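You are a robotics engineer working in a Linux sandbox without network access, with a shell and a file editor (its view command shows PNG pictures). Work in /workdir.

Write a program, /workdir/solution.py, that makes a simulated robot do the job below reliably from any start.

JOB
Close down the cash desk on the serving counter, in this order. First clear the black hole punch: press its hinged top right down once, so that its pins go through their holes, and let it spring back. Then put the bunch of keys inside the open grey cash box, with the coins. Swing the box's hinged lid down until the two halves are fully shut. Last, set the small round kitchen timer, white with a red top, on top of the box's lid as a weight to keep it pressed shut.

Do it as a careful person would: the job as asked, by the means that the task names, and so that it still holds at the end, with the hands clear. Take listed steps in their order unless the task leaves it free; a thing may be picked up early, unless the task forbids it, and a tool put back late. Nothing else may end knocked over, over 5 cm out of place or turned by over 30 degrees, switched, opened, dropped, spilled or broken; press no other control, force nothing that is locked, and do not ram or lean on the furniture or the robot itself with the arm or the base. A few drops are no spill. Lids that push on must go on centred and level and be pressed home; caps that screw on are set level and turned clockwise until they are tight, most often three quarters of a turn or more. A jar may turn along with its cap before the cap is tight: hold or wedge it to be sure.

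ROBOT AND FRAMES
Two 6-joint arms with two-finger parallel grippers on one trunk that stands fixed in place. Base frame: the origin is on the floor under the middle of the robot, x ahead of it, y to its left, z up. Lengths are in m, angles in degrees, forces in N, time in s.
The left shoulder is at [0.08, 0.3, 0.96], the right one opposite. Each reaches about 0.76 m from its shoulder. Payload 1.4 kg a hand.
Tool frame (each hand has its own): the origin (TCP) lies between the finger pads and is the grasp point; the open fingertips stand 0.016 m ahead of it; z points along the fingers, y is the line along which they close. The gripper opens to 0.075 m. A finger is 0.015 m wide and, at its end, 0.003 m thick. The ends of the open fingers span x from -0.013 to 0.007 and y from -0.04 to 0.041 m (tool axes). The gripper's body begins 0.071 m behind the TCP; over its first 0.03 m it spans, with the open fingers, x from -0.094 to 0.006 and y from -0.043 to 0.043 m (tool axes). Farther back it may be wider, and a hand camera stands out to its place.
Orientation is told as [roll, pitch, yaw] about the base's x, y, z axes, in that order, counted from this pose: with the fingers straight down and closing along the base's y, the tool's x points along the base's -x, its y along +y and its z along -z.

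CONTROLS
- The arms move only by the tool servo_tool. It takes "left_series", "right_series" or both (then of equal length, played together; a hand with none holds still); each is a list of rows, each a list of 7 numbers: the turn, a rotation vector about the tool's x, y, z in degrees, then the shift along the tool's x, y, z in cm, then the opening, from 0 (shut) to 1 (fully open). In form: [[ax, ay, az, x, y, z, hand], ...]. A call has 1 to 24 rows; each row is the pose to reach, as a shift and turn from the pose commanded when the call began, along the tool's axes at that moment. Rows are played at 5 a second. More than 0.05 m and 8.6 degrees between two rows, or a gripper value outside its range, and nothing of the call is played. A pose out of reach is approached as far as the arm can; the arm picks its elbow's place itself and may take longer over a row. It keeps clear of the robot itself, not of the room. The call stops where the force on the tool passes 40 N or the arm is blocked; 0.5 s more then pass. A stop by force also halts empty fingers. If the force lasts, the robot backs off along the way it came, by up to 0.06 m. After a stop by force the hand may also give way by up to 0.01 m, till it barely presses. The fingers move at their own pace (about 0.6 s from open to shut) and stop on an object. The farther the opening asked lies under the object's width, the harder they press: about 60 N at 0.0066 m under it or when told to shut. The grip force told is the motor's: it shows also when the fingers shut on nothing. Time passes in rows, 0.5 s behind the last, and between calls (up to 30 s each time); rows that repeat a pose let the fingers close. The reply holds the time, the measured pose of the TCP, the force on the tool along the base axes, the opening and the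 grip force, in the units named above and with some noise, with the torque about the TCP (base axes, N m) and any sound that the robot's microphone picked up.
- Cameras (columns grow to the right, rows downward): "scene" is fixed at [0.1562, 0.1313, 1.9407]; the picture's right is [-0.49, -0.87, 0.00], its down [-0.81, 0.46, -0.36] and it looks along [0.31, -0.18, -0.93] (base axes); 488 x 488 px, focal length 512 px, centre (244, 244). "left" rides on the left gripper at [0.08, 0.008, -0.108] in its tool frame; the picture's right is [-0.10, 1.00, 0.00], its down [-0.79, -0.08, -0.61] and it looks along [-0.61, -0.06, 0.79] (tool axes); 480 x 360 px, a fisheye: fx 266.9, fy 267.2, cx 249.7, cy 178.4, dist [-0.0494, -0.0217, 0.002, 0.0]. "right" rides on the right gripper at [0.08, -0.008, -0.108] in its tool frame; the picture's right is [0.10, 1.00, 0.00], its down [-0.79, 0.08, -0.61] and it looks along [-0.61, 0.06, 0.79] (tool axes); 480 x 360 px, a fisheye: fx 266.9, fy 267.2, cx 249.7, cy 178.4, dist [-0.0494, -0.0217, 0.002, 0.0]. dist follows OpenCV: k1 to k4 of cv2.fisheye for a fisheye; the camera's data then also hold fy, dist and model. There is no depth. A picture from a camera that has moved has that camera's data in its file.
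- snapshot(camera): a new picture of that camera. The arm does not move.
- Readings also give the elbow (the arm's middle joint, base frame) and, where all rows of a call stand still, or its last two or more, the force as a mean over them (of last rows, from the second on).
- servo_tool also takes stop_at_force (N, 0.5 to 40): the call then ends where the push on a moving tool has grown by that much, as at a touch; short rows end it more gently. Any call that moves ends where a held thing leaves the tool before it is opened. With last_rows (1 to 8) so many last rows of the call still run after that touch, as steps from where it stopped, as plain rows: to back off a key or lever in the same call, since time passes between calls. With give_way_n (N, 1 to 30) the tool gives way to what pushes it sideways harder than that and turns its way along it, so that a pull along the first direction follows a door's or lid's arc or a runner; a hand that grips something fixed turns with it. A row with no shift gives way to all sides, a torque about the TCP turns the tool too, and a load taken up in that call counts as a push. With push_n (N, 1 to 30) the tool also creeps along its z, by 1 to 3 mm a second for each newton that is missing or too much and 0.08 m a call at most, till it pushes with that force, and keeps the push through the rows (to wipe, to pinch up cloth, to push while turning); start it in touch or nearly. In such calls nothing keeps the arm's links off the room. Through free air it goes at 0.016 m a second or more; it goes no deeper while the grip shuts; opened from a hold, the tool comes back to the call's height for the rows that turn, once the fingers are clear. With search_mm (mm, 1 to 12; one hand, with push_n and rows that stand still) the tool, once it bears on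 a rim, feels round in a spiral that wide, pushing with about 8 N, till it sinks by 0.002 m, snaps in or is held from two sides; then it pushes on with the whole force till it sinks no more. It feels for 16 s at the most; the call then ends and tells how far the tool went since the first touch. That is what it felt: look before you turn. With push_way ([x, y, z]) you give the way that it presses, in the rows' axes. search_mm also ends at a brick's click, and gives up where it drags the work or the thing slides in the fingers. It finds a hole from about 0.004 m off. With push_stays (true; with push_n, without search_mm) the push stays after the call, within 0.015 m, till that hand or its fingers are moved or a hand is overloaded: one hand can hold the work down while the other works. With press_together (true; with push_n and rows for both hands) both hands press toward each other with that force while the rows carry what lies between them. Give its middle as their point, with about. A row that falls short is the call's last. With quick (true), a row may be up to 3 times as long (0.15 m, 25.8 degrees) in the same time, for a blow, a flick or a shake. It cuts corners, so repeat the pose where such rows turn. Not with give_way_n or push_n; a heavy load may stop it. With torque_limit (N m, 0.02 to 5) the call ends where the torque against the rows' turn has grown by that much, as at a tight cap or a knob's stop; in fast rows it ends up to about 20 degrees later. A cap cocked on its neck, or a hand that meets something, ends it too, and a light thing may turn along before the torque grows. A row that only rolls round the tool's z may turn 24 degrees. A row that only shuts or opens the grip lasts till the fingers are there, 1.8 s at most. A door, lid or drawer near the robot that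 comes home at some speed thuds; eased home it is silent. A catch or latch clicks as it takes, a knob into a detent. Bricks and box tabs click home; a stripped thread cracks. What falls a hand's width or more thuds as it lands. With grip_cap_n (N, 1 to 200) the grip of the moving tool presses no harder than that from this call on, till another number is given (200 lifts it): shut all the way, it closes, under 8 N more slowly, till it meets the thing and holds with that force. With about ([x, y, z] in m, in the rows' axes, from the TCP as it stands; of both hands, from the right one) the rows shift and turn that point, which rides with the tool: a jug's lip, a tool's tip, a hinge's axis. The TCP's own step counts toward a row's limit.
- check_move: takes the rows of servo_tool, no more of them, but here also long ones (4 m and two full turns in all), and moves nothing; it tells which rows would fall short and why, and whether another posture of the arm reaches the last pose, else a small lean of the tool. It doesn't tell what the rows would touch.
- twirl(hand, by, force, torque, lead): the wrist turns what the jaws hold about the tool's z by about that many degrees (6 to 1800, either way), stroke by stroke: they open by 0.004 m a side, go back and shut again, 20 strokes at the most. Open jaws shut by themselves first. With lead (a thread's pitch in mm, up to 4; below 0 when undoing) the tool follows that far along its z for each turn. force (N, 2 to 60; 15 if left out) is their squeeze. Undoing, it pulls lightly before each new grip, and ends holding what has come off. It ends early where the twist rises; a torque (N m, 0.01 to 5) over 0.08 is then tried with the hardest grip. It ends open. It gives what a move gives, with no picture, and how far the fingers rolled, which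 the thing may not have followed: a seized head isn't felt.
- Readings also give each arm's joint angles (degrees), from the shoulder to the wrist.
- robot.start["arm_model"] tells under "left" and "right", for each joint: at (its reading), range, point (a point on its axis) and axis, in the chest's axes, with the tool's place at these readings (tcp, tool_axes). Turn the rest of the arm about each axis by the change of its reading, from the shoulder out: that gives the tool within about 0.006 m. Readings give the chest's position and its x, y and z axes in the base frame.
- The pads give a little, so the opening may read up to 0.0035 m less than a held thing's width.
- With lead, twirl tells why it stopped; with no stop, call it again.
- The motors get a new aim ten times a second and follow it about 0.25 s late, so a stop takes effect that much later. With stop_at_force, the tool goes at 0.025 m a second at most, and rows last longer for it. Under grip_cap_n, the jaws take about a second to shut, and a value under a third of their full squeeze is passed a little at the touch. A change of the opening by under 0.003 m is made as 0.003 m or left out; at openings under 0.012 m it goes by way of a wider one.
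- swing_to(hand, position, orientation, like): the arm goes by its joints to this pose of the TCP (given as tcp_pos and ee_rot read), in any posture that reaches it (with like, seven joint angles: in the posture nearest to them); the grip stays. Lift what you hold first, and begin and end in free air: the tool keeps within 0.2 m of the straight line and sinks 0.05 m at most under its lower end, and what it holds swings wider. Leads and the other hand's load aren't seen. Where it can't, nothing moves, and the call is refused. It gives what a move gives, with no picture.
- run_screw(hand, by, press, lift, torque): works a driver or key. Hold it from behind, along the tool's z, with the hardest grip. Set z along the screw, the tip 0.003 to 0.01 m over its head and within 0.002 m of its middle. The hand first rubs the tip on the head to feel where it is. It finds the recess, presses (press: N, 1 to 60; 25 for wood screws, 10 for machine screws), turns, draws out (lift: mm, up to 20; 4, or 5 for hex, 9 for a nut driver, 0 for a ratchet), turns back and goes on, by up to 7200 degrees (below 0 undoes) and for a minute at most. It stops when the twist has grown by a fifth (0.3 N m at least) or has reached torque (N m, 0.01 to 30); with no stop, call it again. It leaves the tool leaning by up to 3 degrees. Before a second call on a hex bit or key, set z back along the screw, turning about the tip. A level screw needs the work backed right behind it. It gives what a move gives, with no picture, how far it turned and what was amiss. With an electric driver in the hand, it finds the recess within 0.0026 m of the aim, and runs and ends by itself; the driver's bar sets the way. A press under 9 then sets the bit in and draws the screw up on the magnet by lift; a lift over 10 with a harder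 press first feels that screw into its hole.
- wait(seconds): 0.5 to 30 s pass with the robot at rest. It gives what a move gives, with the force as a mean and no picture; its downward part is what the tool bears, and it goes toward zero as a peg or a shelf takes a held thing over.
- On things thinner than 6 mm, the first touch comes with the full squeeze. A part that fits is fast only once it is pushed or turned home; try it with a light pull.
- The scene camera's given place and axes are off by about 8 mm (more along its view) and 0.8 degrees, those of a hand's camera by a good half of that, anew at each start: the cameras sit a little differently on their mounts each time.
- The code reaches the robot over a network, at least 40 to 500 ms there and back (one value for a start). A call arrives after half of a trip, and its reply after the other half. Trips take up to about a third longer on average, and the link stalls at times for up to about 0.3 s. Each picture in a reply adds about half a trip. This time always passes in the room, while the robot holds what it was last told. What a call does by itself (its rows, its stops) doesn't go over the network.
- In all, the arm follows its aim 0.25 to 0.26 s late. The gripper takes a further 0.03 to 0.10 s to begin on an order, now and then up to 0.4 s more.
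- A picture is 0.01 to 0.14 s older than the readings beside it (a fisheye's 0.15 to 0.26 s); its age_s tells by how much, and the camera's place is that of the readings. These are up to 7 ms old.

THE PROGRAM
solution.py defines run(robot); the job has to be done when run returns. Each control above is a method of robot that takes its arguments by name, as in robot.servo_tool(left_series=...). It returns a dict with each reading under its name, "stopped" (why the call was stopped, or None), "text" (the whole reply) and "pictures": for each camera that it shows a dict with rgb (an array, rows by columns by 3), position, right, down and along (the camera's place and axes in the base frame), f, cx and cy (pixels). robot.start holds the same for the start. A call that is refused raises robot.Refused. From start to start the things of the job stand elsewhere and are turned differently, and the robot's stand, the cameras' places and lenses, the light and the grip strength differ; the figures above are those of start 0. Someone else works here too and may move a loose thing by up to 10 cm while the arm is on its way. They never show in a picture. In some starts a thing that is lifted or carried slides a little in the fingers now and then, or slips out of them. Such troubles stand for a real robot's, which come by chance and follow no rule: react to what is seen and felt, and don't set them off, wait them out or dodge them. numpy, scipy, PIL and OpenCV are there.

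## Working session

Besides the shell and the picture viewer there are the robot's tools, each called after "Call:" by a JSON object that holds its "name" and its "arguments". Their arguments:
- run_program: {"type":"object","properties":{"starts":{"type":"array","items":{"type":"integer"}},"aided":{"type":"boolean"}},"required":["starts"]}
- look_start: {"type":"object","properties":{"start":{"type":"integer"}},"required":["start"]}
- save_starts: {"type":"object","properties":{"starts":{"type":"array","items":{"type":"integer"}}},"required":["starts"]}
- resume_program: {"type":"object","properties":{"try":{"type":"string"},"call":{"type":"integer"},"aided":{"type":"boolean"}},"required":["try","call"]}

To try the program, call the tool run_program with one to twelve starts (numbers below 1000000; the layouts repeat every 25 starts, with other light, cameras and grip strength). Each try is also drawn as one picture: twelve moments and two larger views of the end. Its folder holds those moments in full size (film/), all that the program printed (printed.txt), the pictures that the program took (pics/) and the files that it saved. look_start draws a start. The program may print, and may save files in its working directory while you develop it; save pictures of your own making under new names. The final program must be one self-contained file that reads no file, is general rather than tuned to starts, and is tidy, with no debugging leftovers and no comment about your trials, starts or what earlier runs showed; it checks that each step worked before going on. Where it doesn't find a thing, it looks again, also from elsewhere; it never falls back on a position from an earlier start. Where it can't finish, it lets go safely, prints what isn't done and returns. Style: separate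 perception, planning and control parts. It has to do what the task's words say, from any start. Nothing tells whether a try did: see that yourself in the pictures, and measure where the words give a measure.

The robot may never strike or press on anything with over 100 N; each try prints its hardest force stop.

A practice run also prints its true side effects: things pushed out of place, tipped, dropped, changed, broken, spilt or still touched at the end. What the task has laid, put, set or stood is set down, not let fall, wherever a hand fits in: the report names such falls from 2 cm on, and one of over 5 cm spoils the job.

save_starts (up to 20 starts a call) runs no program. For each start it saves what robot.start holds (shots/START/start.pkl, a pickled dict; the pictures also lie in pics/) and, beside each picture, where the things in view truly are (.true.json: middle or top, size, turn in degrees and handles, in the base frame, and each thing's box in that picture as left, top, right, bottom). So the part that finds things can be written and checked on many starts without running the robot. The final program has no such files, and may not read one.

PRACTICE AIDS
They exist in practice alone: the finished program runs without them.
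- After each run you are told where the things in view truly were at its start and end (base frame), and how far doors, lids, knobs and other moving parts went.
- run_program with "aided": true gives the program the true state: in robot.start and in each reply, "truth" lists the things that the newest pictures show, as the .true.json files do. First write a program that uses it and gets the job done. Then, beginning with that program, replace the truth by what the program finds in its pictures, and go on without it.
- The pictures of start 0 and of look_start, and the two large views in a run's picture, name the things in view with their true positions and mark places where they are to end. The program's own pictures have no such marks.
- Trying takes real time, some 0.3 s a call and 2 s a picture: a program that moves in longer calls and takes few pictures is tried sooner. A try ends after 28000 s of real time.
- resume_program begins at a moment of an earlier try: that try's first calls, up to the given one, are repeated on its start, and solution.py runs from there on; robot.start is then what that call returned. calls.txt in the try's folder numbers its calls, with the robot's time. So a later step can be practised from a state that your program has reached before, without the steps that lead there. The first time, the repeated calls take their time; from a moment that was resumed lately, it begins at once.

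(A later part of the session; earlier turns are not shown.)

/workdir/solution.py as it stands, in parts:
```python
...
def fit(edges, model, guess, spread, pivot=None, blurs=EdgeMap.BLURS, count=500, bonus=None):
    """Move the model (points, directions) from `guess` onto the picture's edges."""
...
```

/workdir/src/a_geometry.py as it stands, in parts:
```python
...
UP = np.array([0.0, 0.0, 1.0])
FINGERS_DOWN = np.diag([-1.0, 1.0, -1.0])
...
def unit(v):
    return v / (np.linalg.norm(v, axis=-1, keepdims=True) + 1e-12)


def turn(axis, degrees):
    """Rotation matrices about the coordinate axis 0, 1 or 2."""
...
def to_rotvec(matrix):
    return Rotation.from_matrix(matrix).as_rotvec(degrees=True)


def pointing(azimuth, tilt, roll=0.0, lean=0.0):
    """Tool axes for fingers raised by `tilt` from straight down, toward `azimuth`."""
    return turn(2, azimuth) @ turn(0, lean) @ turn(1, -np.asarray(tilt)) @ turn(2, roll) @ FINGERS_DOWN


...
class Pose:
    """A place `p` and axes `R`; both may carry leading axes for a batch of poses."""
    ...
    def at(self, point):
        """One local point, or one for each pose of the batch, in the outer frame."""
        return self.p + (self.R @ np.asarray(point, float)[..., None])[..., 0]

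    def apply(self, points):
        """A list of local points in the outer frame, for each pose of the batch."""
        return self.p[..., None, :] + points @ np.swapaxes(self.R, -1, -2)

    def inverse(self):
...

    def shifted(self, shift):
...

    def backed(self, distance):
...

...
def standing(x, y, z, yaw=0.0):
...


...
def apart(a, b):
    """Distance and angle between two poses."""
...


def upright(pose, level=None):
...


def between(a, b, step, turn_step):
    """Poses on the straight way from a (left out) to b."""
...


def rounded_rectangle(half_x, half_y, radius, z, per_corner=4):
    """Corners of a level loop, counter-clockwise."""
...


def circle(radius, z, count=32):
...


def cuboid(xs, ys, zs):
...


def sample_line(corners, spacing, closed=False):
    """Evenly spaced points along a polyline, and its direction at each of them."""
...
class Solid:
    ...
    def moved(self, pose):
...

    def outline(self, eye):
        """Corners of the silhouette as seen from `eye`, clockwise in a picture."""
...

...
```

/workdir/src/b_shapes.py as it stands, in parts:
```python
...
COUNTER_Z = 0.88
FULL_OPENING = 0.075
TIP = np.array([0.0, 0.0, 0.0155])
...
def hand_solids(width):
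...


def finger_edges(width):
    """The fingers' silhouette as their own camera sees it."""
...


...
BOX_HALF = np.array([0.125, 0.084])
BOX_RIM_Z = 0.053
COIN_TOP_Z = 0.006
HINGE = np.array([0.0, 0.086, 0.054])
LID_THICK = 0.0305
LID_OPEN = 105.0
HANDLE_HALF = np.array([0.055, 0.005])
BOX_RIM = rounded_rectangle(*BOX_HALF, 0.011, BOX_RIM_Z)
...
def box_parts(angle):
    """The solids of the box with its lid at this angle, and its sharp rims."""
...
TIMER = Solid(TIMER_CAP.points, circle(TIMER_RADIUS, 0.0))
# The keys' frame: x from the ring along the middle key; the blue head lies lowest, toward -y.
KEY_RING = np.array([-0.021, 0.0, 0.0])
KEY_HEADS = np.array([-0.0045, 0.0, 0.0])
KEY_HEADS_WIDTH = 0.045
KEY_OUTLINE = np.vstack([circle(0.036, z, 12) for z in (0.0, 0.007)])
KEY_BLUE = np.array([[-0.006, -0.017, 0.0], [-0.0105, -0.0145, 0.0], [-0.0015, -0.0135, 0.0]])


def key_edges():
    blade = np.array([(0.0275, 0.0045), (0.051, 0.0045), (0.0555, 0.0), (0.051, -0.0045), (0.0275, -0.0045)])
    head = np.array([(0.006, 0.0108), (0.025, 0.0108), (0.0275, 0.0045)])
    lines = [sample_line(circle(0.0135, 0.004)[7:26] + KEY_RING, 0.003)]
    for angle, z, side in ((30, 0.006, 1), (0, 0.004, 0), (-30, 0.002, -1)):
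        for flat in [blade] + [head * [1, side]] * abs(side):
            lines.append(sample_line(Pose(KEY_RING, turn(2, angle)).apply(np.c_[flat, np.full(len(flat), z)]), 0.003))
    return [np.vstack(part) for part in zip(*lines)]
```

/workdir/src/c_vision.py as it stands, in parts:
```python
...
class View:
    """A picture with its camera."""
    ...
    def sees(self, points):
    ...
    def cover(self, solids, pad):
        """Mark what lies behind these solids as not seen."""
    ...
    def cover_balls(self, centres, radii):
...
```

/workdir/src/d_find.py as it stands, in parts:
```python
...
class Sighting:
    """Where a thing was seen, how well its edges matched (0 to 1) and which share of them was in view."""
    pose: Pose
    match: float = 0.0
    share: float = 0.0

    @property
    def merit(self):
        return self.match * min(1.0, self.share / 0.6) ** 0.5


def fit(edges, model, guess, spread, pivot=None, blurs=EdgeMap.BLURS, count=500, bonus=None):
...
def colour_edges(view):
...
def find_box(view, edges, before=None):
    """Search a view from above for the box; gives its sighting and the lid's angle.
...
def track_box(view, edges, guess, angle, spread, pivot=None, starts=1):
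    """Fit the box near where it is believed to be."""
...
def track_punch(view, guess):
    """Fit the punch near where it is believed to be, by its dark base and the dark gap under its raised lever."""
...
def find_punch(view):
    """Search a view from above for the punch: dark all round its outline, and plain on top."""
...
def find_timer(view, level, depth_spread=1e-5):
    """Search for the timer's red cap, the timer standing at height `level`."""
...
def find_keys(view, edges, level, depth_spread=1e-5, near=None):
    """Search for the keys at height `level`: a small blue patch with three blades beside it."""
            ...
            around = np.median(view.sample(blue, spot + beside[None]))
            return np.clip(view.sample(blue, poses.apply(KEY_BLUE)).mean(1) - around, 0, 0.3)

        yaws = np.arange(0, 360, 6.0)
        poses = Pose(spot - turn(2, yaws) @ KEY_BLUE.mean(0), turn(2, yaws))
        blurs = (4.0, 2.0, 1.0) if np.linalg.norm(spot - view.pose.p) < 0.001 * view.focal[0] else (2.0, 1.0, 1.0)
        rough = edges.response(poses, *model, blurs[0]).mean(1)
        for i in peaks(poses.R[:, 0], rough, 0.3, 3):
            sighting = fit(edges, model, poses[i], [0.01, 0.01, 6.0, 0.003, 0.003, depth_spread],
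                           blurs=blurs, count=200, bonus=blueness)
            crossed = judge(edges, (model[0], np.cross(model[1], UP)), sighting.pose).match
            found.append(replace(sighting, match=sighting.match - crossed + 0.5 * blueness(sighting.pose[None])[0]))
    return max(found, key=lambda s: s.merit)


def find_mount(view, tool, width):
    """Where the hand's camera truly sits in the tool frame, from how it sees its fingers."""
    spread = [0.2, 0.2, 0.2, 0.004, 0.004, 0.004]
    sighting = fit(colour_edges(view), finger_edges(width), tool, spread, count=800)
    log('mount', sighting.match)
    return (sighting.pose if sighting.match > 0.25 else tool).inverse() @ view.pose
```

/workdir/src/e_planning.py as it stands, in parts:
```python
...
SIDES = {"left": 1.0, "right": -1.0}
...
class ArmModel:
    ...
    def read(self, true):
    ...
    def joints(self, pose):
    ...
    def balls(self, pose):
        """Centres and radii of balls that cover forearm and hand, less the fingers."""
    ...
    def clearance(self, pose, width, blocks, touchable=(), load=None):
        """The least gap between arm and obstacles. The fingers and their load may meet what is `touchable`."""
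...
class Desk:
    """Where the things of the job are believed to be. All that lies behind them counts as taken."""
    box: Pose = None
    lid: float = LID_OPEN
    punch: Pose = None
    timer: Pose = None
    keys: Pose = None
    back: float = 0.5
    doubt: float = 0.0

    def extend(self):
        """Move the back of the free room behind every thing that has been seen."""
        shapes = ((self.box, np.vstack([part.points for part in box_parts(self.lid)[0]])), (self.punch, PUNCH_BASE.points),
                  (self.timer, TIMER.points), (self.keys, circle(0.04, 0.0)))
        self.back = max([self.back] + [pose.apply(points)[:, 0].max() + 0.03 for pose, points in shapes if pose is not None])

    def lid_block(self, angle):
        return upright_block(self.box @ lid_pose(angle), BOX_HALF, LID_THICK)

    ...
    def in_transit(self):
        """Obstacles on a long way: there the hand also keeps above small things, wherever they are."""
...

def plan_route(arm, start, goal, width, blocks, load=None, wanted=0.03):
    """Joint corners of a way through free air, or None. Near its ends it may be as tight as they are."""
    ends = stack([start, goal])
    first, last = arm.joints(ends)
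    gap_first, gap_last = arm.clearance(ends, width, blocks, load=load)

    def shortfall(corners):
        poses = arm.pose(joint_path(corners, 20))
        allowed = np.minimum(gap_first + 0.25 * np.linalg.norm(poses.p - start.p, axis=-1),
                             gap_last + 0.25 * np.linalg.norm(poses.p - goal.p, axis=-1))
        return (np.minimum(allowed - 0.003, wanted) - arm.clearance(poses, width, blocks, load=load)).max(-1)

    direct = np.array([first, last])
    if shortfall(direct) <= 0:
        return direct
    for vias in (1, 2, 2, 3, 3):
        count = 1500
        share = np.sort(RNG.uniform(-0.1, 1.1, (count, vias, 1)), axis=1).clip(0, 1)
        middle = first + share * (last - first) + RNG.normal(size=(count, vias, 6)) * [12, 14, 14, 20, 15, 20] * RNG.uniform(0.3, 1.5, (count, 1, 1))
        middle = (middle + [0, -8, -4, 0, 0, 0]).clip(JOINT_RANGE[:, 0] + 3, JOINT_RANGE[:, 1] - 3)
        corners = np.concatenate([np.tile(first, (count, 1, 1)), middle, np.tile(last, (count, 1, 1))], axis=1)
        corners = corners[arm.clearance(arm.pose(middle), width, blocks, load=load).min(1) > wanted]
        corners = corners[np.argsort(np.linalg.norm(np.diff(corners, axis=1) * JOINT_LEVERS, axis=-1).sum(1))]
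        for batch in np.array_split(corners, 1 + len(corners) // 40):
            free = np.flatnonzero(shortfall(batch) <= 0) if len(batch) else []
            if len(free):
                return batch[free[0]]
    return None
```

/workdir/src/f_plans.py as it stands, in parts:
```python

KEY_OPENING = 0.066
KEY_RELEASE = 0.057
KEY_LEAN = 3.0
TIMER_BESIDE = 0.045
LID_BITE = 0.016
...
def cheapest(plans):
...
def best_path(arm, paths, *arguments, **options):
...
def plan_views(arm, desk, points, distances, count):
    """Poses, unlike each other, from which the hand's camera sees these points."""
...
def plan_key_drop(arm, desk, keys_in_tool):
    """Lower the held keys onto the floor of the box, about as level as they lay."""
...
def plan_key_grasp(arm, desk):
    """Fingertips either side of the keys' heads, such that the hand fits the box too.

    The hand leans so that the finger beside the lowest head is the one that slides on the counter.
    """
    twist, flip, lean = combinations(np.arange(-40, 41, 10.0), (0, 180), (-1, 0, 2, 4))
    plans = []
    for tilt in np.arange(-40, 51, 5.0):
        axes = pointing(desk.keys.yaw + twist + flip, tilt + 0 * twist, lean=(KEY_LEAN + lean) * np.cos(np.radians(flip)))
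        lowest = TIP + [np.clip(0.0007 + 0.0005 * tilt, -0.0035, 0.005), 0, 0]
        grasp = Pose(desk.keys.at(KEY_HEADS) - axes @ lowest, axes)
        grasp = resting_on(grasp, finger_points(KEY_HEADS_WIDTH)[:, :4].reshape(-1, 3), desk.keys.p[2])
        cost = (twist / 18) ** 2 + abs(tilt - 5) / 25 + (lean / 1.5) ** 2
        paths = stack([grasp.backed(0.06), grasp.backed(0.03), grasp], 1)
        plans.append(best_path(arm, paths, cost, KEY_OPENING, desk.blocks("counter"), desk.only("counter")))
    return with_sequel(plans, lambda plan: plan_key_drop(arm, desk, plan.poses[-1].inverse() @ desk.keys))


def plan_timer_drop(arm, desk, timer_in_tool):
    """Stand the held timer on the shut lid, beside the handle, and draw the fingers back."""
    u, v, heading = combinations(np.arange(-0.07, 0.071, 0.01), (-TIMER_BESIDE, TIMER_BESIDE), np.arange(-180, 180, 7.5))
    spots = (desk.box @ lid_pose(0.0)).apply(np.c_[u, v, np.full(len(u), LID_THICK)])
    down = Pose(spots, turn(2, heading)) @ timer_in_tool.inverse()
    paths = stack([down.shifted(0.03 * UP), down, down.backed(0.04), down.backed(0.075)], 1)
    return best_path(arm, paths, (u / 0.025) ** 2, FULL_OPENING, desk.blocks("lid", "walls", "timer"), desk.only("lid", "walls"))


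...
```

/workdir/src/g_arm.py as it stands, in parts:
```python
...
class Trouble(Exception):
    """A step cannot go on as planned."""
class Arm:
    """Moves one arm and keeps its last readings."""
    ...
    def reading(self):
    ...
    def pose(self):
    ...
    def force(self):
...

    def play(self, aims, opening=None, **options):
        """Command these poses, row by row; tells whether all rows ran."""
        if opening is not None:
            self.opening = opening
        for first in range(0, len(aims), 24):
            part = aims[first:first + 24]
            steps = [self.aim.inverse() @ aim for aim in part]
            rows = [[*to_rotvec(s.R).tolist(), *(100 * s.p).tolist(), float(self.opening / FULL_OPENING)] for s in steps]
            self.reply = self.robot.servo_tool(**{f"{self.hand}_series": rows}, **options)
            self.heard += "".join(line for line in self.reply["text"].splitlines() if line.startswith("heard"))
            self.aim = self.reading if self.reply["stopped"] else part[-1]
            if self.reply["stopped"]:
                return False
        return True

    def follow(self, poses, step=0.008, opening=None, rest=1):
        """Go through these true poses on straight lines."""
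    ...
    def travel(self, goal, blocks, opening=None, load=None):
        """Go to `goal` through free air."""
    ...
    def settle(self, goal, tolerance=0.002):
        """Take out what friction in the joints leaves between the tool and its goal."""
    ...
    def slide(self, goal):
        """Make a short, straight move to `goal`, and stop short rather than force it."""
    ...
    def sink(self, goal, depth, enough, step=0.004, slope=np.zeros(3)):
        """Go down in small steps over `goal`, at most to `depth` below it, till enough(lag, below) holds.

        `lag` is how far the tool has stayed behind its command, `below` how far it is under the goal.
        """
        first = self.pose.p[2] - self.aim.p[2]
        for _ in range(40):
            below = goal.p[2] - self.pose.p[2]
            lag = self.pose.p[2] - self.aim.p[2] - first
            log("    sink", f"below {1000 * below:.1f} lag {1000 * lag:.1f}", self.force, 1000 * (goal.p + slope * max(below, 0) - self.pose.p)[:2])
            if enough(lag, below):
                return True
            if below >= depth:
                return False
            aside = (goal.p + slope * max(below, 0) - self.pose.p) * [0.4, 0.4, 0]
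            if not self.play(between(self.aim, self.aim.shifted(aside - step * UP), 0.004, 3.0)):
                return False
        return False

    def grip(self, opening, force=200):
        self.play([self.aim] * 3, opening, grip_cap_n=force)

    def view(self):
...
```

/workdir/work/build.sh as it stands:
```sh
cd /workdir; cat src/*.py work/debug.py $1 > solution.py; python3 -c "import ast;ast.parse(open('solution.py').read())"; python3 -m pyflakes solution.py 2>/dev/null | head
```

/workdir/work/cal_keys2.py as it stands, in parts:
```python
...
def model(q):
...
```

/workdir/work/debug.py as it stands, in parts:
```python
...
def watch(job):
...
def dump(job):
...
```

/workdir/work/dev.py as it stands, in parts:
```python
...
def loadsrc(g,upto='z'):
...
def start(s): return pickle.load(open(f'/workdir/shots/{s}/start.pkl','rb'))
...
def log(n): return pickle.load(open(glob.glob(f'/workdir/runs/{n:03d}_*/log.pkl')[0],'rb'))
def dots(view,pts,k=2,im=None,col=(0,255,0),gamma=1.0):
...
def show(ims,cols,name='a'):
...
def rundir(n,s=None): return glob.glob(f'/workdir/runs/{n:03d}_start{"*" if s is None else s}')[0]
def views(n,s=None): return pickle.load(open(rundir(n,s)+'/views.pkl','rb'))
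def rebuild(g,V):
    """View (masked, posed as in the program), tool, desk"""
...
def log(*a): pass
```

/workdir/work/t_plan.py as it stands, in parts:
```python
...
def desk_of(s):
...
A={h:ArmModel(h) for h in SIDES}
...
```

View /workdir/work/a.png

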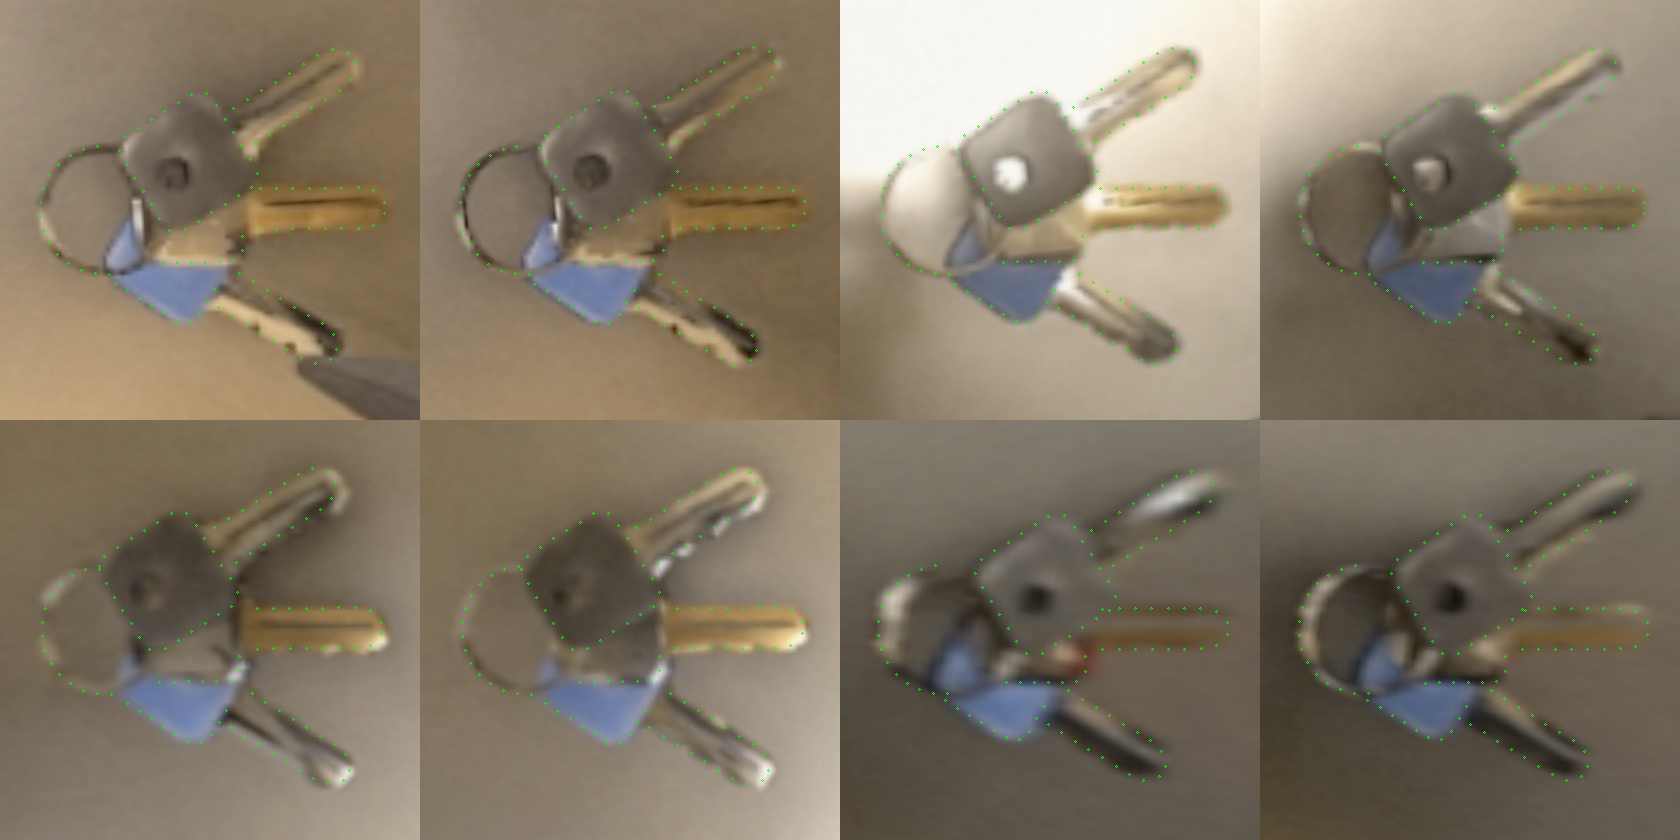

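```bash
cd /workdir/work; export OMP_NUM_THREADS=1; python3 - <<'E'
p='/workdir/src/b_shapes.py'; s=open(p).read()
a=s.index('KEY_RING =')
s=s[:a]+'''KEY_RING = np.array([-0.021, 0.0, 0.0])
KEY_HEADS = np.array([-0.003, 0.0, 0.0])
KEY_HEADS_WIDTH = 0.05
KEY_THICK = 0.0066
KEY_OUTLINE = np.vstack([circle(0.036, z, 12) for z in (0.0, KEY_THICK)])
KEY_BLUE = np.array([[-0.006, -0.018, 0.002], [-0.0105, -0.015, 0.002], [-0.0015, -0.014, 0.002]])
KEYS_TURNED_OVER = Pose(KEY_THICK * UP, turn(0, 180))


def key_edges(turned_over=False):
    """Edges of the ring and the three keys as they show from above."""
    blade = [(0.029, 0.004), (0.053, 0.004), (0.057, 0.0), (0.053, -0.004), (0.029, -0.004)]
    half_head = np.array([(0.009, -0.0109), (0.026, -0.0109), (0.0282, -0.009), (0.0282, -0.002)])
    top_head = rounded_rectangle(0.0106, 0.0109, 0.003, 0.0)[list(range(16)) + [0], :2] + [0.0176, 0.0]
    lines = [sample_line(circle(0.0129, 0.0037)[8:26] + KEY_RING, 0.003)]
    for angle, z, head in ((32, KEY_THICK, top_head), (0, 0.0044, half_head - 0.0005), (-32, 0.0024, half_head)):
        for flat in (blade, head):
            lines.append(sample_line(Pose(KEY_RING, turn(2, angle)).apply(np.c_[flat, np.full(len(flat), z)]), 0.003))
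    return [np.vstack(part) for part in zip(*lines)]
'''
open(p,'w').write(s)
E
cat > t_k.py <<'E'
from dev import *; loadsrc(globals(),'f')
import re
np.set_printoptions(precision=1,suppress=True,linewidth=200)
ims=[]
for s in (5,0,3):
    L=open(rundir(10,s)+'/log.txt').read(); ns=[int(x) for x in re.findall(r'\[(\d+)\] lean',L)]
    for V in views(10,s):
        if V['n'] in ns and V['arms']['right']['width']>.03:
            v,t,d=rebuild(globals(),V); E=colour_edges(v); lvl=t.at(TIP)[2]-.001
            k=find_keys(v,E,lvl,.002); k=fit(E,key_edges(),k.pose,[3,3,2,.001,.001,.002],blurs=(2.,1.,1.)); q=t.inverse()@k.pose
            mt=Pose(*V['arms']['right']['mount']); 
            print(s,V['n'],'heads in tool',1000*q.at(KEY_HEADS),'tilt',to_rotvec(upright(k.pose).R.T@k.pose.R)[:2],round(k.match,2),1000*mt.p)
            im=dots(v,k.pose.apply(key_edges()[0]),3,gamma=.8); im=dots(v,t.apply(finger_edges(V['arms']['right']['width'])[0]),3,im,(255,0,0))
            ims.append(im[::-1,::-1][390:810,480:900])
show(ims[:8:2]+ims[-1:],5)
E
python3 t_k.py
```

```text
5 34 heads in tool [ 6.5 -0.2 17.6] tilt [ 1.2 -0.3] 0.32 [  74.6   -7.8 -101.4]
5 53 heads in tool [ 8.6 -7.2 16.6] tilt [-0.   3.8] 0.33 [  74.6   -7.8 -101.4]
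5 90 heads in tool [ 6.6  0.1 15.6] tilt [0.4 0.9] 0.35 [  74.6   -7.8 -101.4]
5 110 heads in tool [ 6.5 -0.2 16.4] tilt [0.4 0.6] 0.34 [  74.6   -7.8 -101.4]
0 28 heads in tool [ 3.4 -0.  18.9] tilt [-0.2  2.1] 0.34 [  79.5   -7.3 -111.6]
0 61 heads in tool [ 7.9 -0.6 17.5] tilt [-0.9  1.1] 0.35 [  79.5   -7.3 -111.6]
0 80 heads in tool [ 3.8  0.1 18.8] tilt [-0.3  0.9] 0.35 [  79.5   -7.3 -111.6]
0 100 heads in tool [ 2.8  0.1 19.1] tilt [-0.4  2.1] 0.35 [  79.5   -7.3 -111.6]
0 121 heads in tool [ 5.1  0.3 18.4] tilt [-0.1  1.4] 0.34 [  79.5   -7.3 -111.6]
3 29 heads in tool [ 4.8  0.5 17. ] tilt [-0.3  0.4] 0.37 [  80.2   -8.1 -111.1]
```

View /workdir/work/a.png

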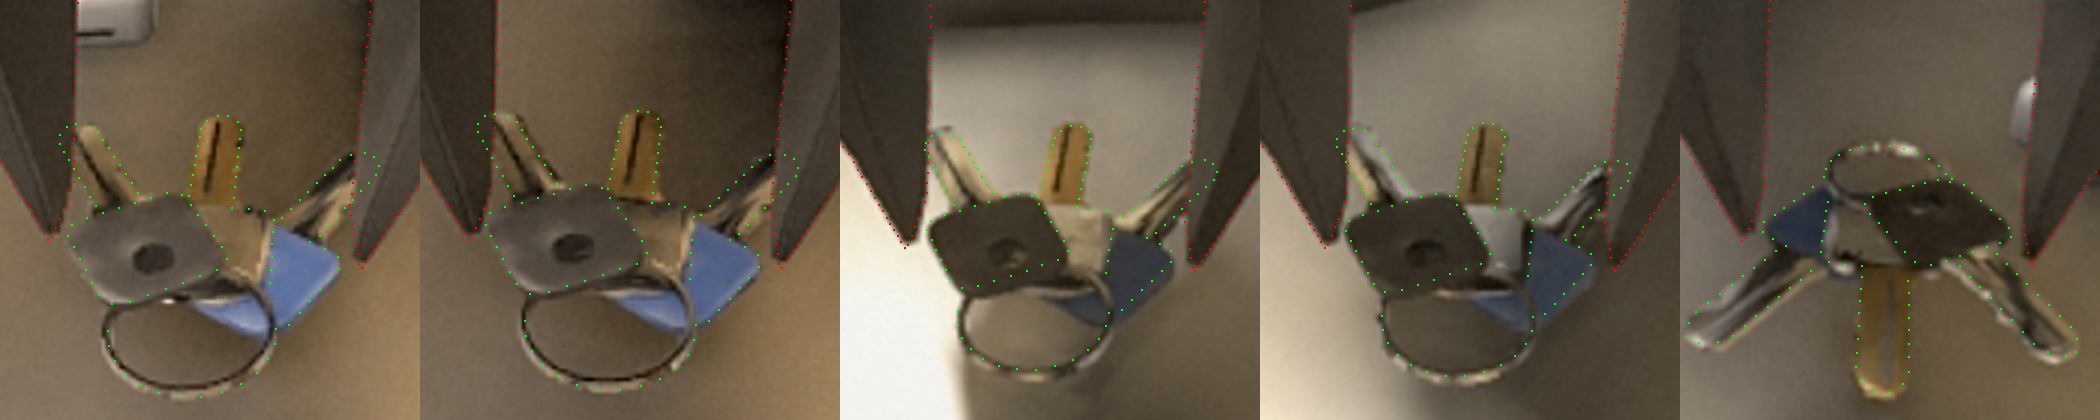

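```bash
cd /workdir; python3 - <<'E'
p='/workdir/src/f_plans.py'; s=open(p).read()
s=s.replace("np.clip(0.0007 + 0.0005 * tilt, -0.0035, 0.005)","np.clip(0.0007 + 0.00015 * tilt, -0.004, 0.0055)")
s=s.replace("KEY_OPENING = 0.066\nKEY_RELEASE = 0.057","KEY_OPENING = 0.068\nKEY_RELEASE = 0.058").replace("TIMER_BESIDE = 0.045","TIMER_BESIDE = 0.042")
s=s.replace("return best_path(arm, paths, (u / 0.025) ** 2, FULL","return best_path(arm, paths, (u / 0.02) ** 2 + 2.0 * (v > 0), FULL")
open(p,'w').write(s)

p='/workdir/src/e_planning.py'; s=open(p).read()
s=s.replace('''def plan_route(arm, start, goal, width, blocks, load=None, wanted=0.03):
    """Joint corners of a way through free air, or None. Near its ends it may be as tight as they are."""
''','''def plan_route(arm, start, goal, width, blocks, load=None):
    """Joint corners of a way through free air, or None. Near its ends it may be as tight as they are.

    A load is carried lower, and not out over the counter's front edge.
    """
    wanted, front = (0.03, -1.0) if load is None else (0.02, min(start.p[0], goal.p[0]) - 0.015)
''')
s=s.replace('''        return (np.minimum(allowed - 0.003, wanted) - arm.clearance(poses, width, blocks, load=load)).max(-1)
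''','''        lacking = np.minimum(allowed - 0.003, wanted) - arm.clearance(poses, width, blocks, load=load)
        return np.maximum(lacking, front - poses.p[..., 0]).max(-1)
''')
s=s.replace('''    def lid_block(self, angle):''','''    def over_box(self, pose, inset):
        """Whether a thing's middle is at least `inset` inside the box's outline."""
        return pose is not None and bool(np.all(np.abs(self.box.inverse().at(pose.p)[:2]) < BOX_HALF - inset))

    def lid_block(self, angle):''')
s=s.replace('''    back: float = 0.5
''','''    back: float = 0.5
''')
open(p,'w').write(s)

p='/workdir/src/b_shapes.py'; s=open(p).read()
s=s.replace("COIN_TOP_Z = 0.006\n","BOX_FLOOR_Z = 0.004\nCOIN_TOP_Z = 0.006\n").replace("LID_OPEN = 105.0\n","LID_TOP_Z = HINGE[2] + LID_THICK\nLID_OPEN = 105.0\n")
open(p,'w').write(s)

p='/workdir/src/d_find.py'; s=open(p).read()
s=s.replace("[0.01, 0.01, 6.0, 0.003, 0.003, depth_spread],\n                           blurs=blurs, count=200, bonus=blueness)","[0.01, 0.01, 6.0, 0.003, 0.003, depth_spread],\n                           blurs=blurs, count=250, bonus=blueness)")
s=s.replace("    log('mount', sighting.match)\n","")
open(p,'w').write(s)

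p='/workdir/src/g_arm.py'; s=open(p).read()
s=s.replace('''    def play(self, aims''','''    @property
    def holding(self):
        return self.opening == 0.0 and self.width > 0.008

    def play(self, aims''')
s=s.replace('''            log("    sink", f"below {1000 * below:.1f} lag {1000 * lag:.1f}", self.force, 1000 * (goal.p + slope * max(below, 0) - self.pose.p)[:2])
''','''            log("    sink", f"below {1000 * below:.1f} lag {1000 * lag:.1f}", self.force, 1000 * (goal.p + slope * max(below, 0) - self.pose.p)[:2])
''')
s=s.replace('''    def grip(self, opening, force=200):
        self.play([self.aim] * 3, opening, grip_cap_n=force)
''','''    def touch_down(self, goal, depth):
        """Come down onto a surface that is expected at `goal`; tells whether it was felt."""
        self.slide(goal.shifted(0.011 * UP))
        self.settle(goal.shifted(0.01 * UP))
        return self.sink(goal, depth, lambda lag, below: lag > 0.006, 0.005)

    def grip(self, force):
        """Shut the fingers gently, then squeeze."""
        self.play([self.aim] * 6, 0.0, grip_cap_n=7)
        self.play([self.aim] * 2, 0.0, grip_cap_n=force)

    def release(self, opening):
        self.play([self.aim] * 3, opening, grip_cap_n=200)
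''')
open(p,'w').write(s)
E
cat > src/h_job.py <<'E'


class Job:
    """The four steps, each with its looks and its checks."""
    SURE = {"box": 0.38, "punch": 0.25, "timer": 0.3, "keys": 0.24}

    def __init__(self, robot):
        self.robot = robot
        self.arms = {hand: Arm(robot, hand) for hand in SIDES}
        self.desk = Desk()
        self.scene_fix = standing(0, 0, 0)
        self.picked_at = None

    # ---- Looking ---------------------------------------------------------------------

    def scene_view(self):
        view = View(self.robot.snapshot(camera="scene")["pictures"]["scene"])
        view.pose = self.scene_fix @ view.pose
        for arm in self.arms.values():
            view.cover([solid.moved(arm.pose) for solid in hand_solids(arm.width)], 3)
            view.cover_balls(*arm.model.balls(arm.pose))
        return view

    def note(self, name, sighting, level=COUNTER_Z):
        """Believe a sighting if it is good enough; gives the pose as it was seen, or None."""
        log("  see", name, 1000 * sighting.pose.p, f"{sighting.pose.yaw:.1f} match {sighting.match:.2f} share {sighting.share:.2f}")
        if sighting.merit < self.SURE[name]:
            return None
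        setattr(self.desk, name, upright(sighting.pose, level))
        self.desk.extend()
        return sighting.pose

    def hide_box(self, view):
        view.cover([part.moved(self.desk.box) for part in box_parts(self.desk.lid)[0]], 1)

    def survey(self):
        """Find the things from above, with both arms out of the way."""
        self.park()
        view, desk = self.scene_view(), self.desk
        edges, first = colour_edges(view), desk.box is None
        box, lid = find_box(view, edges, desk.box)
        if self.note("box", box) is None:
            raise Trouble("the cash box is not seen")
        desk.lid, desk.punch, desk.timer, desk.keys = lid, None, None, None
        log("  lid", lid)
        if first:
            self.scene_fix = desk.box @ box.pose.inverse()
            view.pose = self.scene_fix @ view.pose
        if lid == 0.0:
            name, level, inside = "timer", COUNTER_Z + LID_TOP_Z, find_timer(view, COUNTER_Z + LID_TOP_Z)
        else:
            name, level, inside = "keys", COUNTER_Z + BOX_FLOOR_Z, find_keys(view, edges, COUNTER_Z + BOX_FLOOR_Z)
        self.hide_box(view)
        self.note("punch", find_punch(view))
        self.note("timer", find_timer(view, COUNTER_Z))
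        if lid > 0.0:
            self.note("keys", find_keys(view, edges, COUNTER_Z))
        if getattr(desk, name) is None and desk.over_box(inside.pose, 0.0):
            self.note(name, inside, level)

    def calibrate(self):
        """Look at the box from several sides with each hand, and learn how the arms misread their poses."""
        desk, looks = self.desk, []
        rims = np.vstack([sample_line(rim, 0.04, True)[0] for rim in box_parts(desk.lid)[1][:2]])
        box = desk.box
        desk.doubt = 0.015
        for hand, arm in self.arms.items():
            good = 0
            for pose in plan_views(arm.model, desk, desk.box.apply(rims), (0.08, 0.22), 6):
                arm.travel(pose, desk.in_transit())
                view, tool = arm.view()
                spread = [1.5] * 3 + [0.005] * 3 if good else [2.5] * 3 + [0.012] * 3
                seen = track_box(view, colour_edges(view), box, desk.lid, spread, tool.p, starts=3)
                look = (hand, arm.model.joints(tool), seen.pose.inverse() @ tool)
                models, place, misfit = calibrate(looks + [look], desk.box)
                log("  cal", hand, f"match {seen.match:.2f} share {seen.share:.2f} misfit {misfit:.1f}", 1000 * place.p[:2], models[hand].joint_error)
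                if seen.merit > 0.4 and misfit < 4.5:
                    looks.append(look)
                    arm.model, box, good = models[hand], place, good + 1
                if good == 3:
                    break
            self.park()
            if good < 2:
                raise Trouble(f"the {hand} camera does not find the box where it was")
        models, box, _ = calibrate(looks, desk.box)
        for hand, arm in self.arms.items():
            arm.model = models[hand]
        correction = box @ desk.box.inverse()
        self.scene_fix = correction @ self.scene_fix
        self.desk = Desk(box, desk.lid, *(None if pose is None else correction @ pose for pose in (desk.punch, desk.timer, desk.keys)))
        self.desk.extend()

    def look_at(self, arm, name, level=COUNTER_Z, doubt=0.006):
        """Look at a thing with a hand's camera; gives its pose as this arm has it, or None."""
        view, tool = arm.view()
        known = getattr(self.desk, name)
        if name == "box":
            spread = [0.7, 0.7, 1.2, 0.005, 0.005, 0.005]
            return self.note(name, track_box(view, colour_edges(view), known, self.desk.lid, spread, tool.p, starts=2))
        self.hide_box(view)
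        if name == "punch":
            return self.note(name, track_punch(view, known))
        if name == "timer":
            return self.note(name, find_timer(view, level, doubt))
        return self.note(name, find_keys(view, colour_edges(view), level, doubt))

    def search_for(self, name):
        """Look for a thing that the scene camera misses, all round the box."""
        for side in (-1, 1) if name == "keys" else (1, -1):
            arm = self.arms["left" if side > 0 else "right"]
            self.park(but=arm)
            for across in (0.24, 0.36):
                patch = circle(0.08, 0.0, 8) + [0.52, self.desk.box.p[1] + side * across, COUNTER_Z]
                for pose in plan_views(arm.model, self.desk, patch, (0.12, 0.2), 2):
                    arm.travel(pose, self.desk.in_transit(), FULL_OPENING)
                    if self.look_at(arm, name) is not None:
                        return
        raise Trouble(f"the {name} cannot be found")

    # ---- Moving ----------------------------------------------------------------------

    def park(self, but=None):
        for hand, arm in self.arms.items():
            rest = Pose(np.array([0.23, 0.42 * SIDES[hand], 1.02]), pointing(20 * SIDES[hand], 15))
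            if arm is but or apart(arm.pose, rest)[0] < 0.04:
                continue
            if self.desk.box is None:
                arm.follow([arm.pose.shifted([-0.02, 0, 0.04]), rest], 0.025)
            else:
                arm.travel(rest, self.desk.in_transit(), FULL_OPENING)

    def close_in(self, name, planner, opening):
        """Bring a hand to the first pose of the best plan for a thing, and fit the plan to what the hand sees.

        Gives the arm, the thing's pose as seen and the plan's poses in the thing's frame.
        """
        if getattr(self.desk, name) is None:
            self.search_for(name)
        for allowed in (0.005, 0.008, 0.012, 0.016, 0.016):
            plan = cheapest(planner(arm.model, self.desk) for arm in self.arms.values())
            if plan.poses is None:
                raise Trouble(f"no hand can get at the {name}")
            arm, believed = self.arms[plan.hand], getattr(self.desk, name)
            log("  plan", name, plan.hand, f"cost {plan.cost:.1f}", arm.model.joints(plan.poses[-1]))
            self.park(but=arm)
            arm.travel(plan.poses[0], self.desk.in_transit(), opening)
            seen = self.look_at(arm, name)
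            if seen is None:
                raise Trouble(f"the {name} is not where it was")
            shift, swing = apart(getattr(self.desk, name), believed)
            if shift < allowed and swing < 6:
                return arm, seen, believed.inverse() @ plan.poses
        raise Trouble(f"the {name} keeps changing its place")

    def carry_to_box(self, arm, plan, load):
        """Take the held thing to the plan's first pose; gives the plan's poses fitted to the box as seen from there."""
        if not arm.holding:
            raise Trouble("the fingers have lost their load")
        if plan.poses is None:
            raise Trouble("there is no room to set the load down")
        arm.travel(plan.poses[0], self.desk.in_transit(), load=load)
        believed = self.desk.box
        seen = self.look_at(arm, "box")
        if seen is None or apart(seen, believed)[0] > 0.025:
            raise Trouble("the cash box is not where it was")
        if not arm.holding:
            raise Trouble("the fingers have lost their load")
        return seen @ believed.inverse() @ plan.poses

    def recover(self):
        """Put back what a hand still holds, draw both hands clear and look at the desk again."""
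        for arm in self.arms.values():
            if arm.holding and self.picked_at is not None:
                arm.travel(self.picked_at.shifted(0.03 * UP), self.desk.in_transit(), load=cuboid((-0.03, 0.03), (-0.03, 0.03), (0.02,)))
                arm.touch_down(self.picked_at, 0.015)
                arm.release(min(arm.width + 0.012, FULL_OPENING))
            if arm.pose.p[0] > 0.33:
                arm.play(between(arm.aim, arm.reading.shifted(0.003 * UP).backed(0.04), 0.008, 3.0))
        self.survey()

    # ---- The steps -------------------------------------------------------------------

    def get_ready(self):
        self.survey()
        self.calibrate()
        if self.desk.timer is None:
            self.search_for("timer")

    def clear_punch(self):
        arm, punch, poses = self.close_in("punch", plan_punch_press, 0.0)
        above, over, touch, pressed = punch @ poses
        arm.slide(over)
        arm.settle(over)
        stroke = pressed.p - touch.p
        arm.sink(touch, 0.04, lambda lag, below: arm.force[2] > 32, 0.009, stroke / -stroke[2])
        arm.view()
        arm.follow([over, above], 0.008)

    def straddle_keys(self, arm, keys, grasp):
        """Set the open fingers down either side of the keys' heads; gives the keys' pose."""
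        for _ in range(4):
            arm.slide((keys @ grasp).shifted(0.018 * UP))
            keys = self.look_at(arm, "keys", keys.p[2], 0.002)
            if keys is None or apart(arm.pose, keys @ grasp)[0] > 0.035:
                raise Trouble("the keys have moved")
            if not arm.touch_down(keys @ grasp, 0.014):
                raise Trouble("the fingers do not find the counter")
            keys = self.look_at(arm, "keys", arm.pose.p[2] - grasp.p[2], 0.001)
            if keys is None:
                raise Trouble("the keys have moved")
            miss = keys.inverse().at(arm.pose.at(TIP)) - grasp.at(TIP)
            log("  straddle", 1000 * miss, apart(arm.pose, keys @ grasp)[1])
            if abs(miss[0]) < 0.0025 and abs(miss[1]) < 0.006:
                break
            arm.follow([arm.pose.shifted(0.012 * UP)])
        return keys

    def stow_keys(self):
        if self.desk.over_box(self.desk.keys, 0.015):
            return
        arm, keys, (above, _, grasp) = self.close_in("keys", plan_key_grasp, KEY_OPENING)
        keys = self.straddle_keys(arm, keys, grasp)
        self.picked_at = arm.pose
        arm.grip(35)
        log("  grip", arm.width)
        if abs(arm.width - KEY_HEADS_WIDTH) > 0.005:
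            arm.release(KEY_OPENING)
            raise Trouble("the fingers missed the keys' heads")
        keys_in_tool = self.picked_at.inverse() @ keys
        keys_in_tool.p[1] -= keys_in_tool.at(KEY_HEADS)[1]
        arm.follow([arm.pose.shifted(0.015 * UP), keys @ above])
        plan = plan_key_drop(arm.model, self.desk, keys_in_tool)
        over, _, down = self.carry_to_box(arm, plan, keys_in_tool.apply(KEY_OUTLINE))
        arm.slide(down.shifted(0.01 * unit(over.p - down.p)))
        arm.sink(down, 0.003, lambda lag, below: lag > 0.006, 0.005)
        log("  release", arm.width)
        arm.release(arm.width + 0.01)
        arm.follow([down.shifted(0.01 * unit(over.p - down.p)), over])
        view, _ = arm.view()
        level = COUNTER_Z + COIN_TOP_Z
        laid = self.note("keys", find_keys(view, colour_edges(view), level, 0.004), level)
        if not self.desk.over_box(laid, 0.015):
            raise Trouble("the keys are not seen in the box")

    def swing_lid(self):
        if self.desk.lid == 0.0:
            return
        arm, box, poses = self.close_in("box", plan_lid_swing, FULL_OPENING)
        poses = box @ poses
        arm.slide(poses[1])
        arm.view()
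        for i in range(2, len(poses.p), 4):
            arm.follow(poses[i:i + 4], 0.008, rest=0)
            log("   lid", 1000 * (poses[i:i + 4][-1].p - arm.pose.p), arm.force, arm.heard)
            arm.view()
        self.desk.lid = 0.0
        self.survey()
        if self.desk.lid > 0.0:
            raise Trouble("the lid has stayed up")

    def latch_lid(self):
        arm, box, poses = self.close_in("box", plan_lid_press, 0.0)
        above, over, touch, _ = box @ poses
        arm.slide(over)
        arm.sink(touch, 0.03, lambda lag, below: lag > 0.03, 0.008)
        log("  pressed", arm.heard)
        arm.follow([over, above])

    def weight_lid(self):
        if self.desk.over_box(self.desk.timer, 0.02):
            return
        arm, timer, (_, _, grasp, _) = self.close_in("timer", plan_timer_grasp, FULL_OPENING)
        for back in (0.048, 0.0):
            goal = (timer @ grasp).backed(back)
            arm.slide(goal)
            arm.settle(goal, 0.003)
            timer = self.look_at(arm, "timer", timer.p[2], 0.003)
            if timer is None or apart(timer @ grasp.backed(back), goal)[0] > 0.012:
                raise Trouble("the timer has moved")
        self.picked_at = arm.pose
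        arm.grip(30)
        log("  grip", arm.width, 1000 * ((timer @ grasp).p - arm.pose.p))
        timer_in_tool = self.picked_at.inverse() @ timer
        timer_in_tool.p[1] = 0.0
        self.desk.timer = None
        arm.follow([arm.pose.shifted(0.03 * UP)])
        arm.view()
        plan = plan_timer_drop(arm.model, self.desk, timer_in_tool)
        over, down, _, clear = self.carry_to_box(arm, plan, timer_in_tool.apply(TIMER.points[::3]))
        if not arm.touch_down(down, 0.015):
            raise Trouble("the timer does not find the lid")
        arm.view()
        arm.release(FULL_OPENING)
        self.desk.timer = upright(arm.pose @ timer_in_tool)
        arm.follow([arm.pose.shifted(0.002 * UP), clear])
        self.survey()
        if not self.desk.over_box(self.desk.timer, 0.02):
            raise Trouble("the timer is not seen on the lid")


def attempt(job, step, tries=4):
    """Carry out a step, getting clear and looking again after each trouble; tells whether it was done."""
    for remaining in range(tries, -1, -1):
        try:
            if remaining < tries:
                job.recover()
            if remaining:
                step()
                return True
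        except (Trouble, job.robot.Refused) as trouble:
            print(f"{step.__name__}: {trouble}")
            log("  TROUBLE", trouble)
    return False


def run(robot):
    job = Job(robot)
    watch(job)
    steps = ((job.get_ready, "finding the things"), (job.clear_punch, "clearing the punch"),
             (job.stow_keys, "putting the keys in the box"), (job.swing_lid, "swinging the lid down"),
             (job.latch_lid, "pressing the lid home"), (job.weight_lid, "setting the timer on the lid"))
    try:
        for index, (step, _) in enumerate(steps):
            log("  STEP", step.__name__)
            if not attempt(job, step):
                print("Not done: " + "; ".join(name for _, name in steps[index:]) + ".")
                return
        print("The cash desk is closed down.")
    finally:
        dump(job)
E
sed -i 's/def attempt(job, step, tries=4)/def attempt(job, step, tries=2)/' src/h_job.py
sh work/build.sh; cd work; export OMP_NUM_THREADS=1; cat > t_scene.py <<'E'
from t_plan import *
# scene finders on saved starts, arms masked at their start poses
for s in map(int,sys.argv[1:]):
    S=start(s); v=View(S['pictures']['scene']); D=desk_of(s)
    for h in SIDES:
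        R=Rotation.from_euler('xyz',S[h+'_ee_rot'],degrees=True).as_matrix()@FINGERS_DOWN; P=Pose(np.array(S[h+'_tcp_pos']),R)
        v.cover([x.moved(P) for x in hand_solids(.075)],3); v.cover_balls(*A[h].balls(P))
    t=time.time(); E=colour_edges(v); b,_=find_box(v,E); fix=D.box@b.pose.inverse(); v.pose=fix@v.pose
    kin=find_keys(v,E,.884)
    v.cover([p.moved(D.box) for p in box_parts(105)[0]],1)
    o=f'{s:2d} box {b.merit:.2f} {1000*np.linalg.norm(b.pose.p-D.box.p):.0f} {(b.pose.yaw-D.box.yaw+180)%360-180:.0f}'
    for n,k in (('punch',find_punch(v)),('timer',find_timer(v,.88)),('keys',find_keys(v,E,.88)),('keys',kin)):
        T=getattr(D,n); o+=f' | {n} {k.merit:.2f} '+('?' if T is None else f'{1000*np.linalg.norm(k.pose.p-T.p):.0f}')
    print(o,D.over_box(kin.pose,0),f'{time.time()-t:.1f}s',flush=True)
E
(python3 t_scene.py $(seq 0 19) > s1.txt & python3 t_scene.py $(seq 20 39) > s2.txt; wait; cat s1.txt s2.txt)
```

```text
 0 box 0.58 12 -0 | punch 0.47 5 | timer 0.76 3 | keys 0.35 3 | keys 0.35 4 False 5.8s
 1 box 0.56 28 2 | punch 0.40 3 | timer 0.67 1 | keys 0.26 490 | keys 0.25 491 False 5.5s
 2 box 0.58 18 0 | punch 0.41 4 | timer 0.70 2 | keys 0.45 2 | keys 0.45 2 False 5.5s
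 3 box 0.51 21 -1 | punch 0.42 6 | timer 0.68 4 | keys 0.37 3 | keys 0.37 3 False 6.0s
 4 box 0.63 39 -0 | punch 0.43 3 | timer 0.72 3 | keys 0.50 3 | keys 0.50 3 False 5.9s
 5 box 0.53 21 0 | punch 0.48 2 | timer 0.59 2 | keys 0.42 4 | keys 0.42 3 False 5.6s
 6 box 0.59 10 0 | punch 0.55 4 | timer 0.51 2 | keys 0.42 4 | keys 0.42 3 False 5.5s
 7 box 0.55 27 0 | punch 0.43 2 | timer 0.63 1 | keys 0.43 2 | keys 0.43 2 False 6.2s
 8 box 0.62 15 -0 | punch 0.44 7 | timer 0.75 4 | keys 0.41 3 | keys 0.42 3 False 5.4s
 9 box 0.61 16 -0 | punch 0.42 4 | timer 0.72 2 | keys 0.39 5 | keys 0.39 4 False 5.7s
10 box 0.52 9 1 | punch 0.51 2 | timer 0.55 1 | keys 0.45 2 | keys 0.45 2 False 5.3s
11 box 0.57 21 0 | punch 0.51 4 | timer 0.64 2 | keys 0.38 5 | keys 0.38 4 False 5.3s
12 box 0.59 29 -0 | punch 0.42 6 | timer 0.71 4 | keys 0.50 4 | keys 0.50 4 False 5.3s
13 box 0.62 23 -1 | punch 0.42 7 | timer 0.71 4 | keys 0.49 2 | keys 0.49 2 False 5.6s
14 box 0.60 26 -0 | punch 0.45 5 | timer 0.58 4 | keys 0.46 6 | keys 0.46 5 False 5.2s
15 box 0.63 23 1 | punch 0.49 3 | timer 0.67 3 | keys 0.45 5 | keys 0.45 5 False 5.5s
16 box 0.56 25 -1 | punch 0.45 6 | timer 0.68 4 | keys 0.33 4 | keys 0.33 3 False 5.4s
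17 box 0.54 19 0 | punch 0.43 2 | timer 0.70 1 | keys 0.49 3 | keys 0.49 3 False 5.1s
18 box 0.55 4 0 | punch 0.45 3 | timer 0.60 1 | keys 0.48 2 | keys 0.48 2 False 5.3s
19 box 0.60 7 0 | punch 0.47 3 | timer 0.71 2 | keys 0.38 4 | keys 0.34 4 False 5.0s
20 box 0.50 20 0 | punch 0.46 7 | timer 0.69 4 | keys 0.40 3 | keys 0.40 4 False 6.1s
21 box 0.53 6 1 | punch 0.47 4 | timer 0.64 2 | keys 0.47 2 | keys 0.47 3 False 5.2s
22 box 0.61 16 1 | punch 0.45 5 | timer 0.70 3 | keys 0.33 8 | keys 0.33 6 False 5.3s
23 box 0.49 13 0 | punch 0.43 6 | timer 0.54 3 | keys 0.45 3 | keys 0.45 4 False 5.9s
24 box 0.52 22 0 | punch 0.40 5 | timer 0.70 4 | keys 0.42 3 | keys 0.42 3 False 5.8s
25 box 0.61 19 -0 | punch 0.41 4 | timer 0.73 3 | keys 0.47 4 | keys 0.46 3 False 5.6s
26 box 0.59 16 0 | punch 0.47 2 | timer 0.68 2 | keys 0.21 537 | keys 0.28 482 False 5.5s
27 box 0.58 17 0 | punch 0.44 6 | timer 0.68 4 | keys 0.20 863 | keys 0.20 859 False 5.5s
28 box 0.50 28 -0 | punch 0.43 5 | timer 0.65 3 | keys 0.39 3 | keys 0.38 2 False 6.3s
29 box 0.58 23 -0 | punch 0.44 7 | timer 0.66 5 | keys 0.43 2 | keys 0.43 2 False 6.0s
30 box 0.58 28 -0 | punch 0.48 2 | timer 0.61 2 | keys 0.37 4 | keys 0.37 3 False 5.8s
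31 box 0.54 20 1 | punch 0.42 4 | timer 0.53 3 | keys 0.36 3 | keys 0.36 3 False 4.6s
32 box 0.54 23 0 | punch 0.43 5 | timer 0.64 2 | keys 0.42 3 | keys 0.42 3 False 4.8s
33 box 0.58 11 -1 | punch 0.47 5 | timer 0.60 3 | keys 0.35 3 | keys 0.36 3 False 5.1s
34 box 0.60 24 -1 | punch 0.44 7 | timer 0.69 4 | keys 0.36 4 | keys 0.37 4 False 4.8s
35 box 0.57 11 -0 | punch 0.52 3 | timer 0.58 1 | keys 0.45 4 | keys 0.45 3 False 5.1s
36 box 0.57 30 0 | punch 0.53 9 | timer 0.65 5 | keys 0.35 3 | keys 0.35 3 False 5.0s
37 box 0.56 25 1 | punch 0.42 3 | timer 0.69 2 | keys 0.49 3 | keys 0.49 3 False 5.3s
38 box 0.56 18 -0 | punch 0.46 7 | timer 0.64 4 | keys 0.51 4 | keys 0.51 3 False 5.6s
39 box 0.61 22 0 | punch 0.52 2 | timer 0.57 3 | keys 0.52 4 | keys 0.52 4 False 5.6s
```

```bash
cd /workdir; sed -i 's/"keys": 0.24}/"keys": 0.27}/' src/h_job.py; sh work/build.sh
```

```text
(no output)
```

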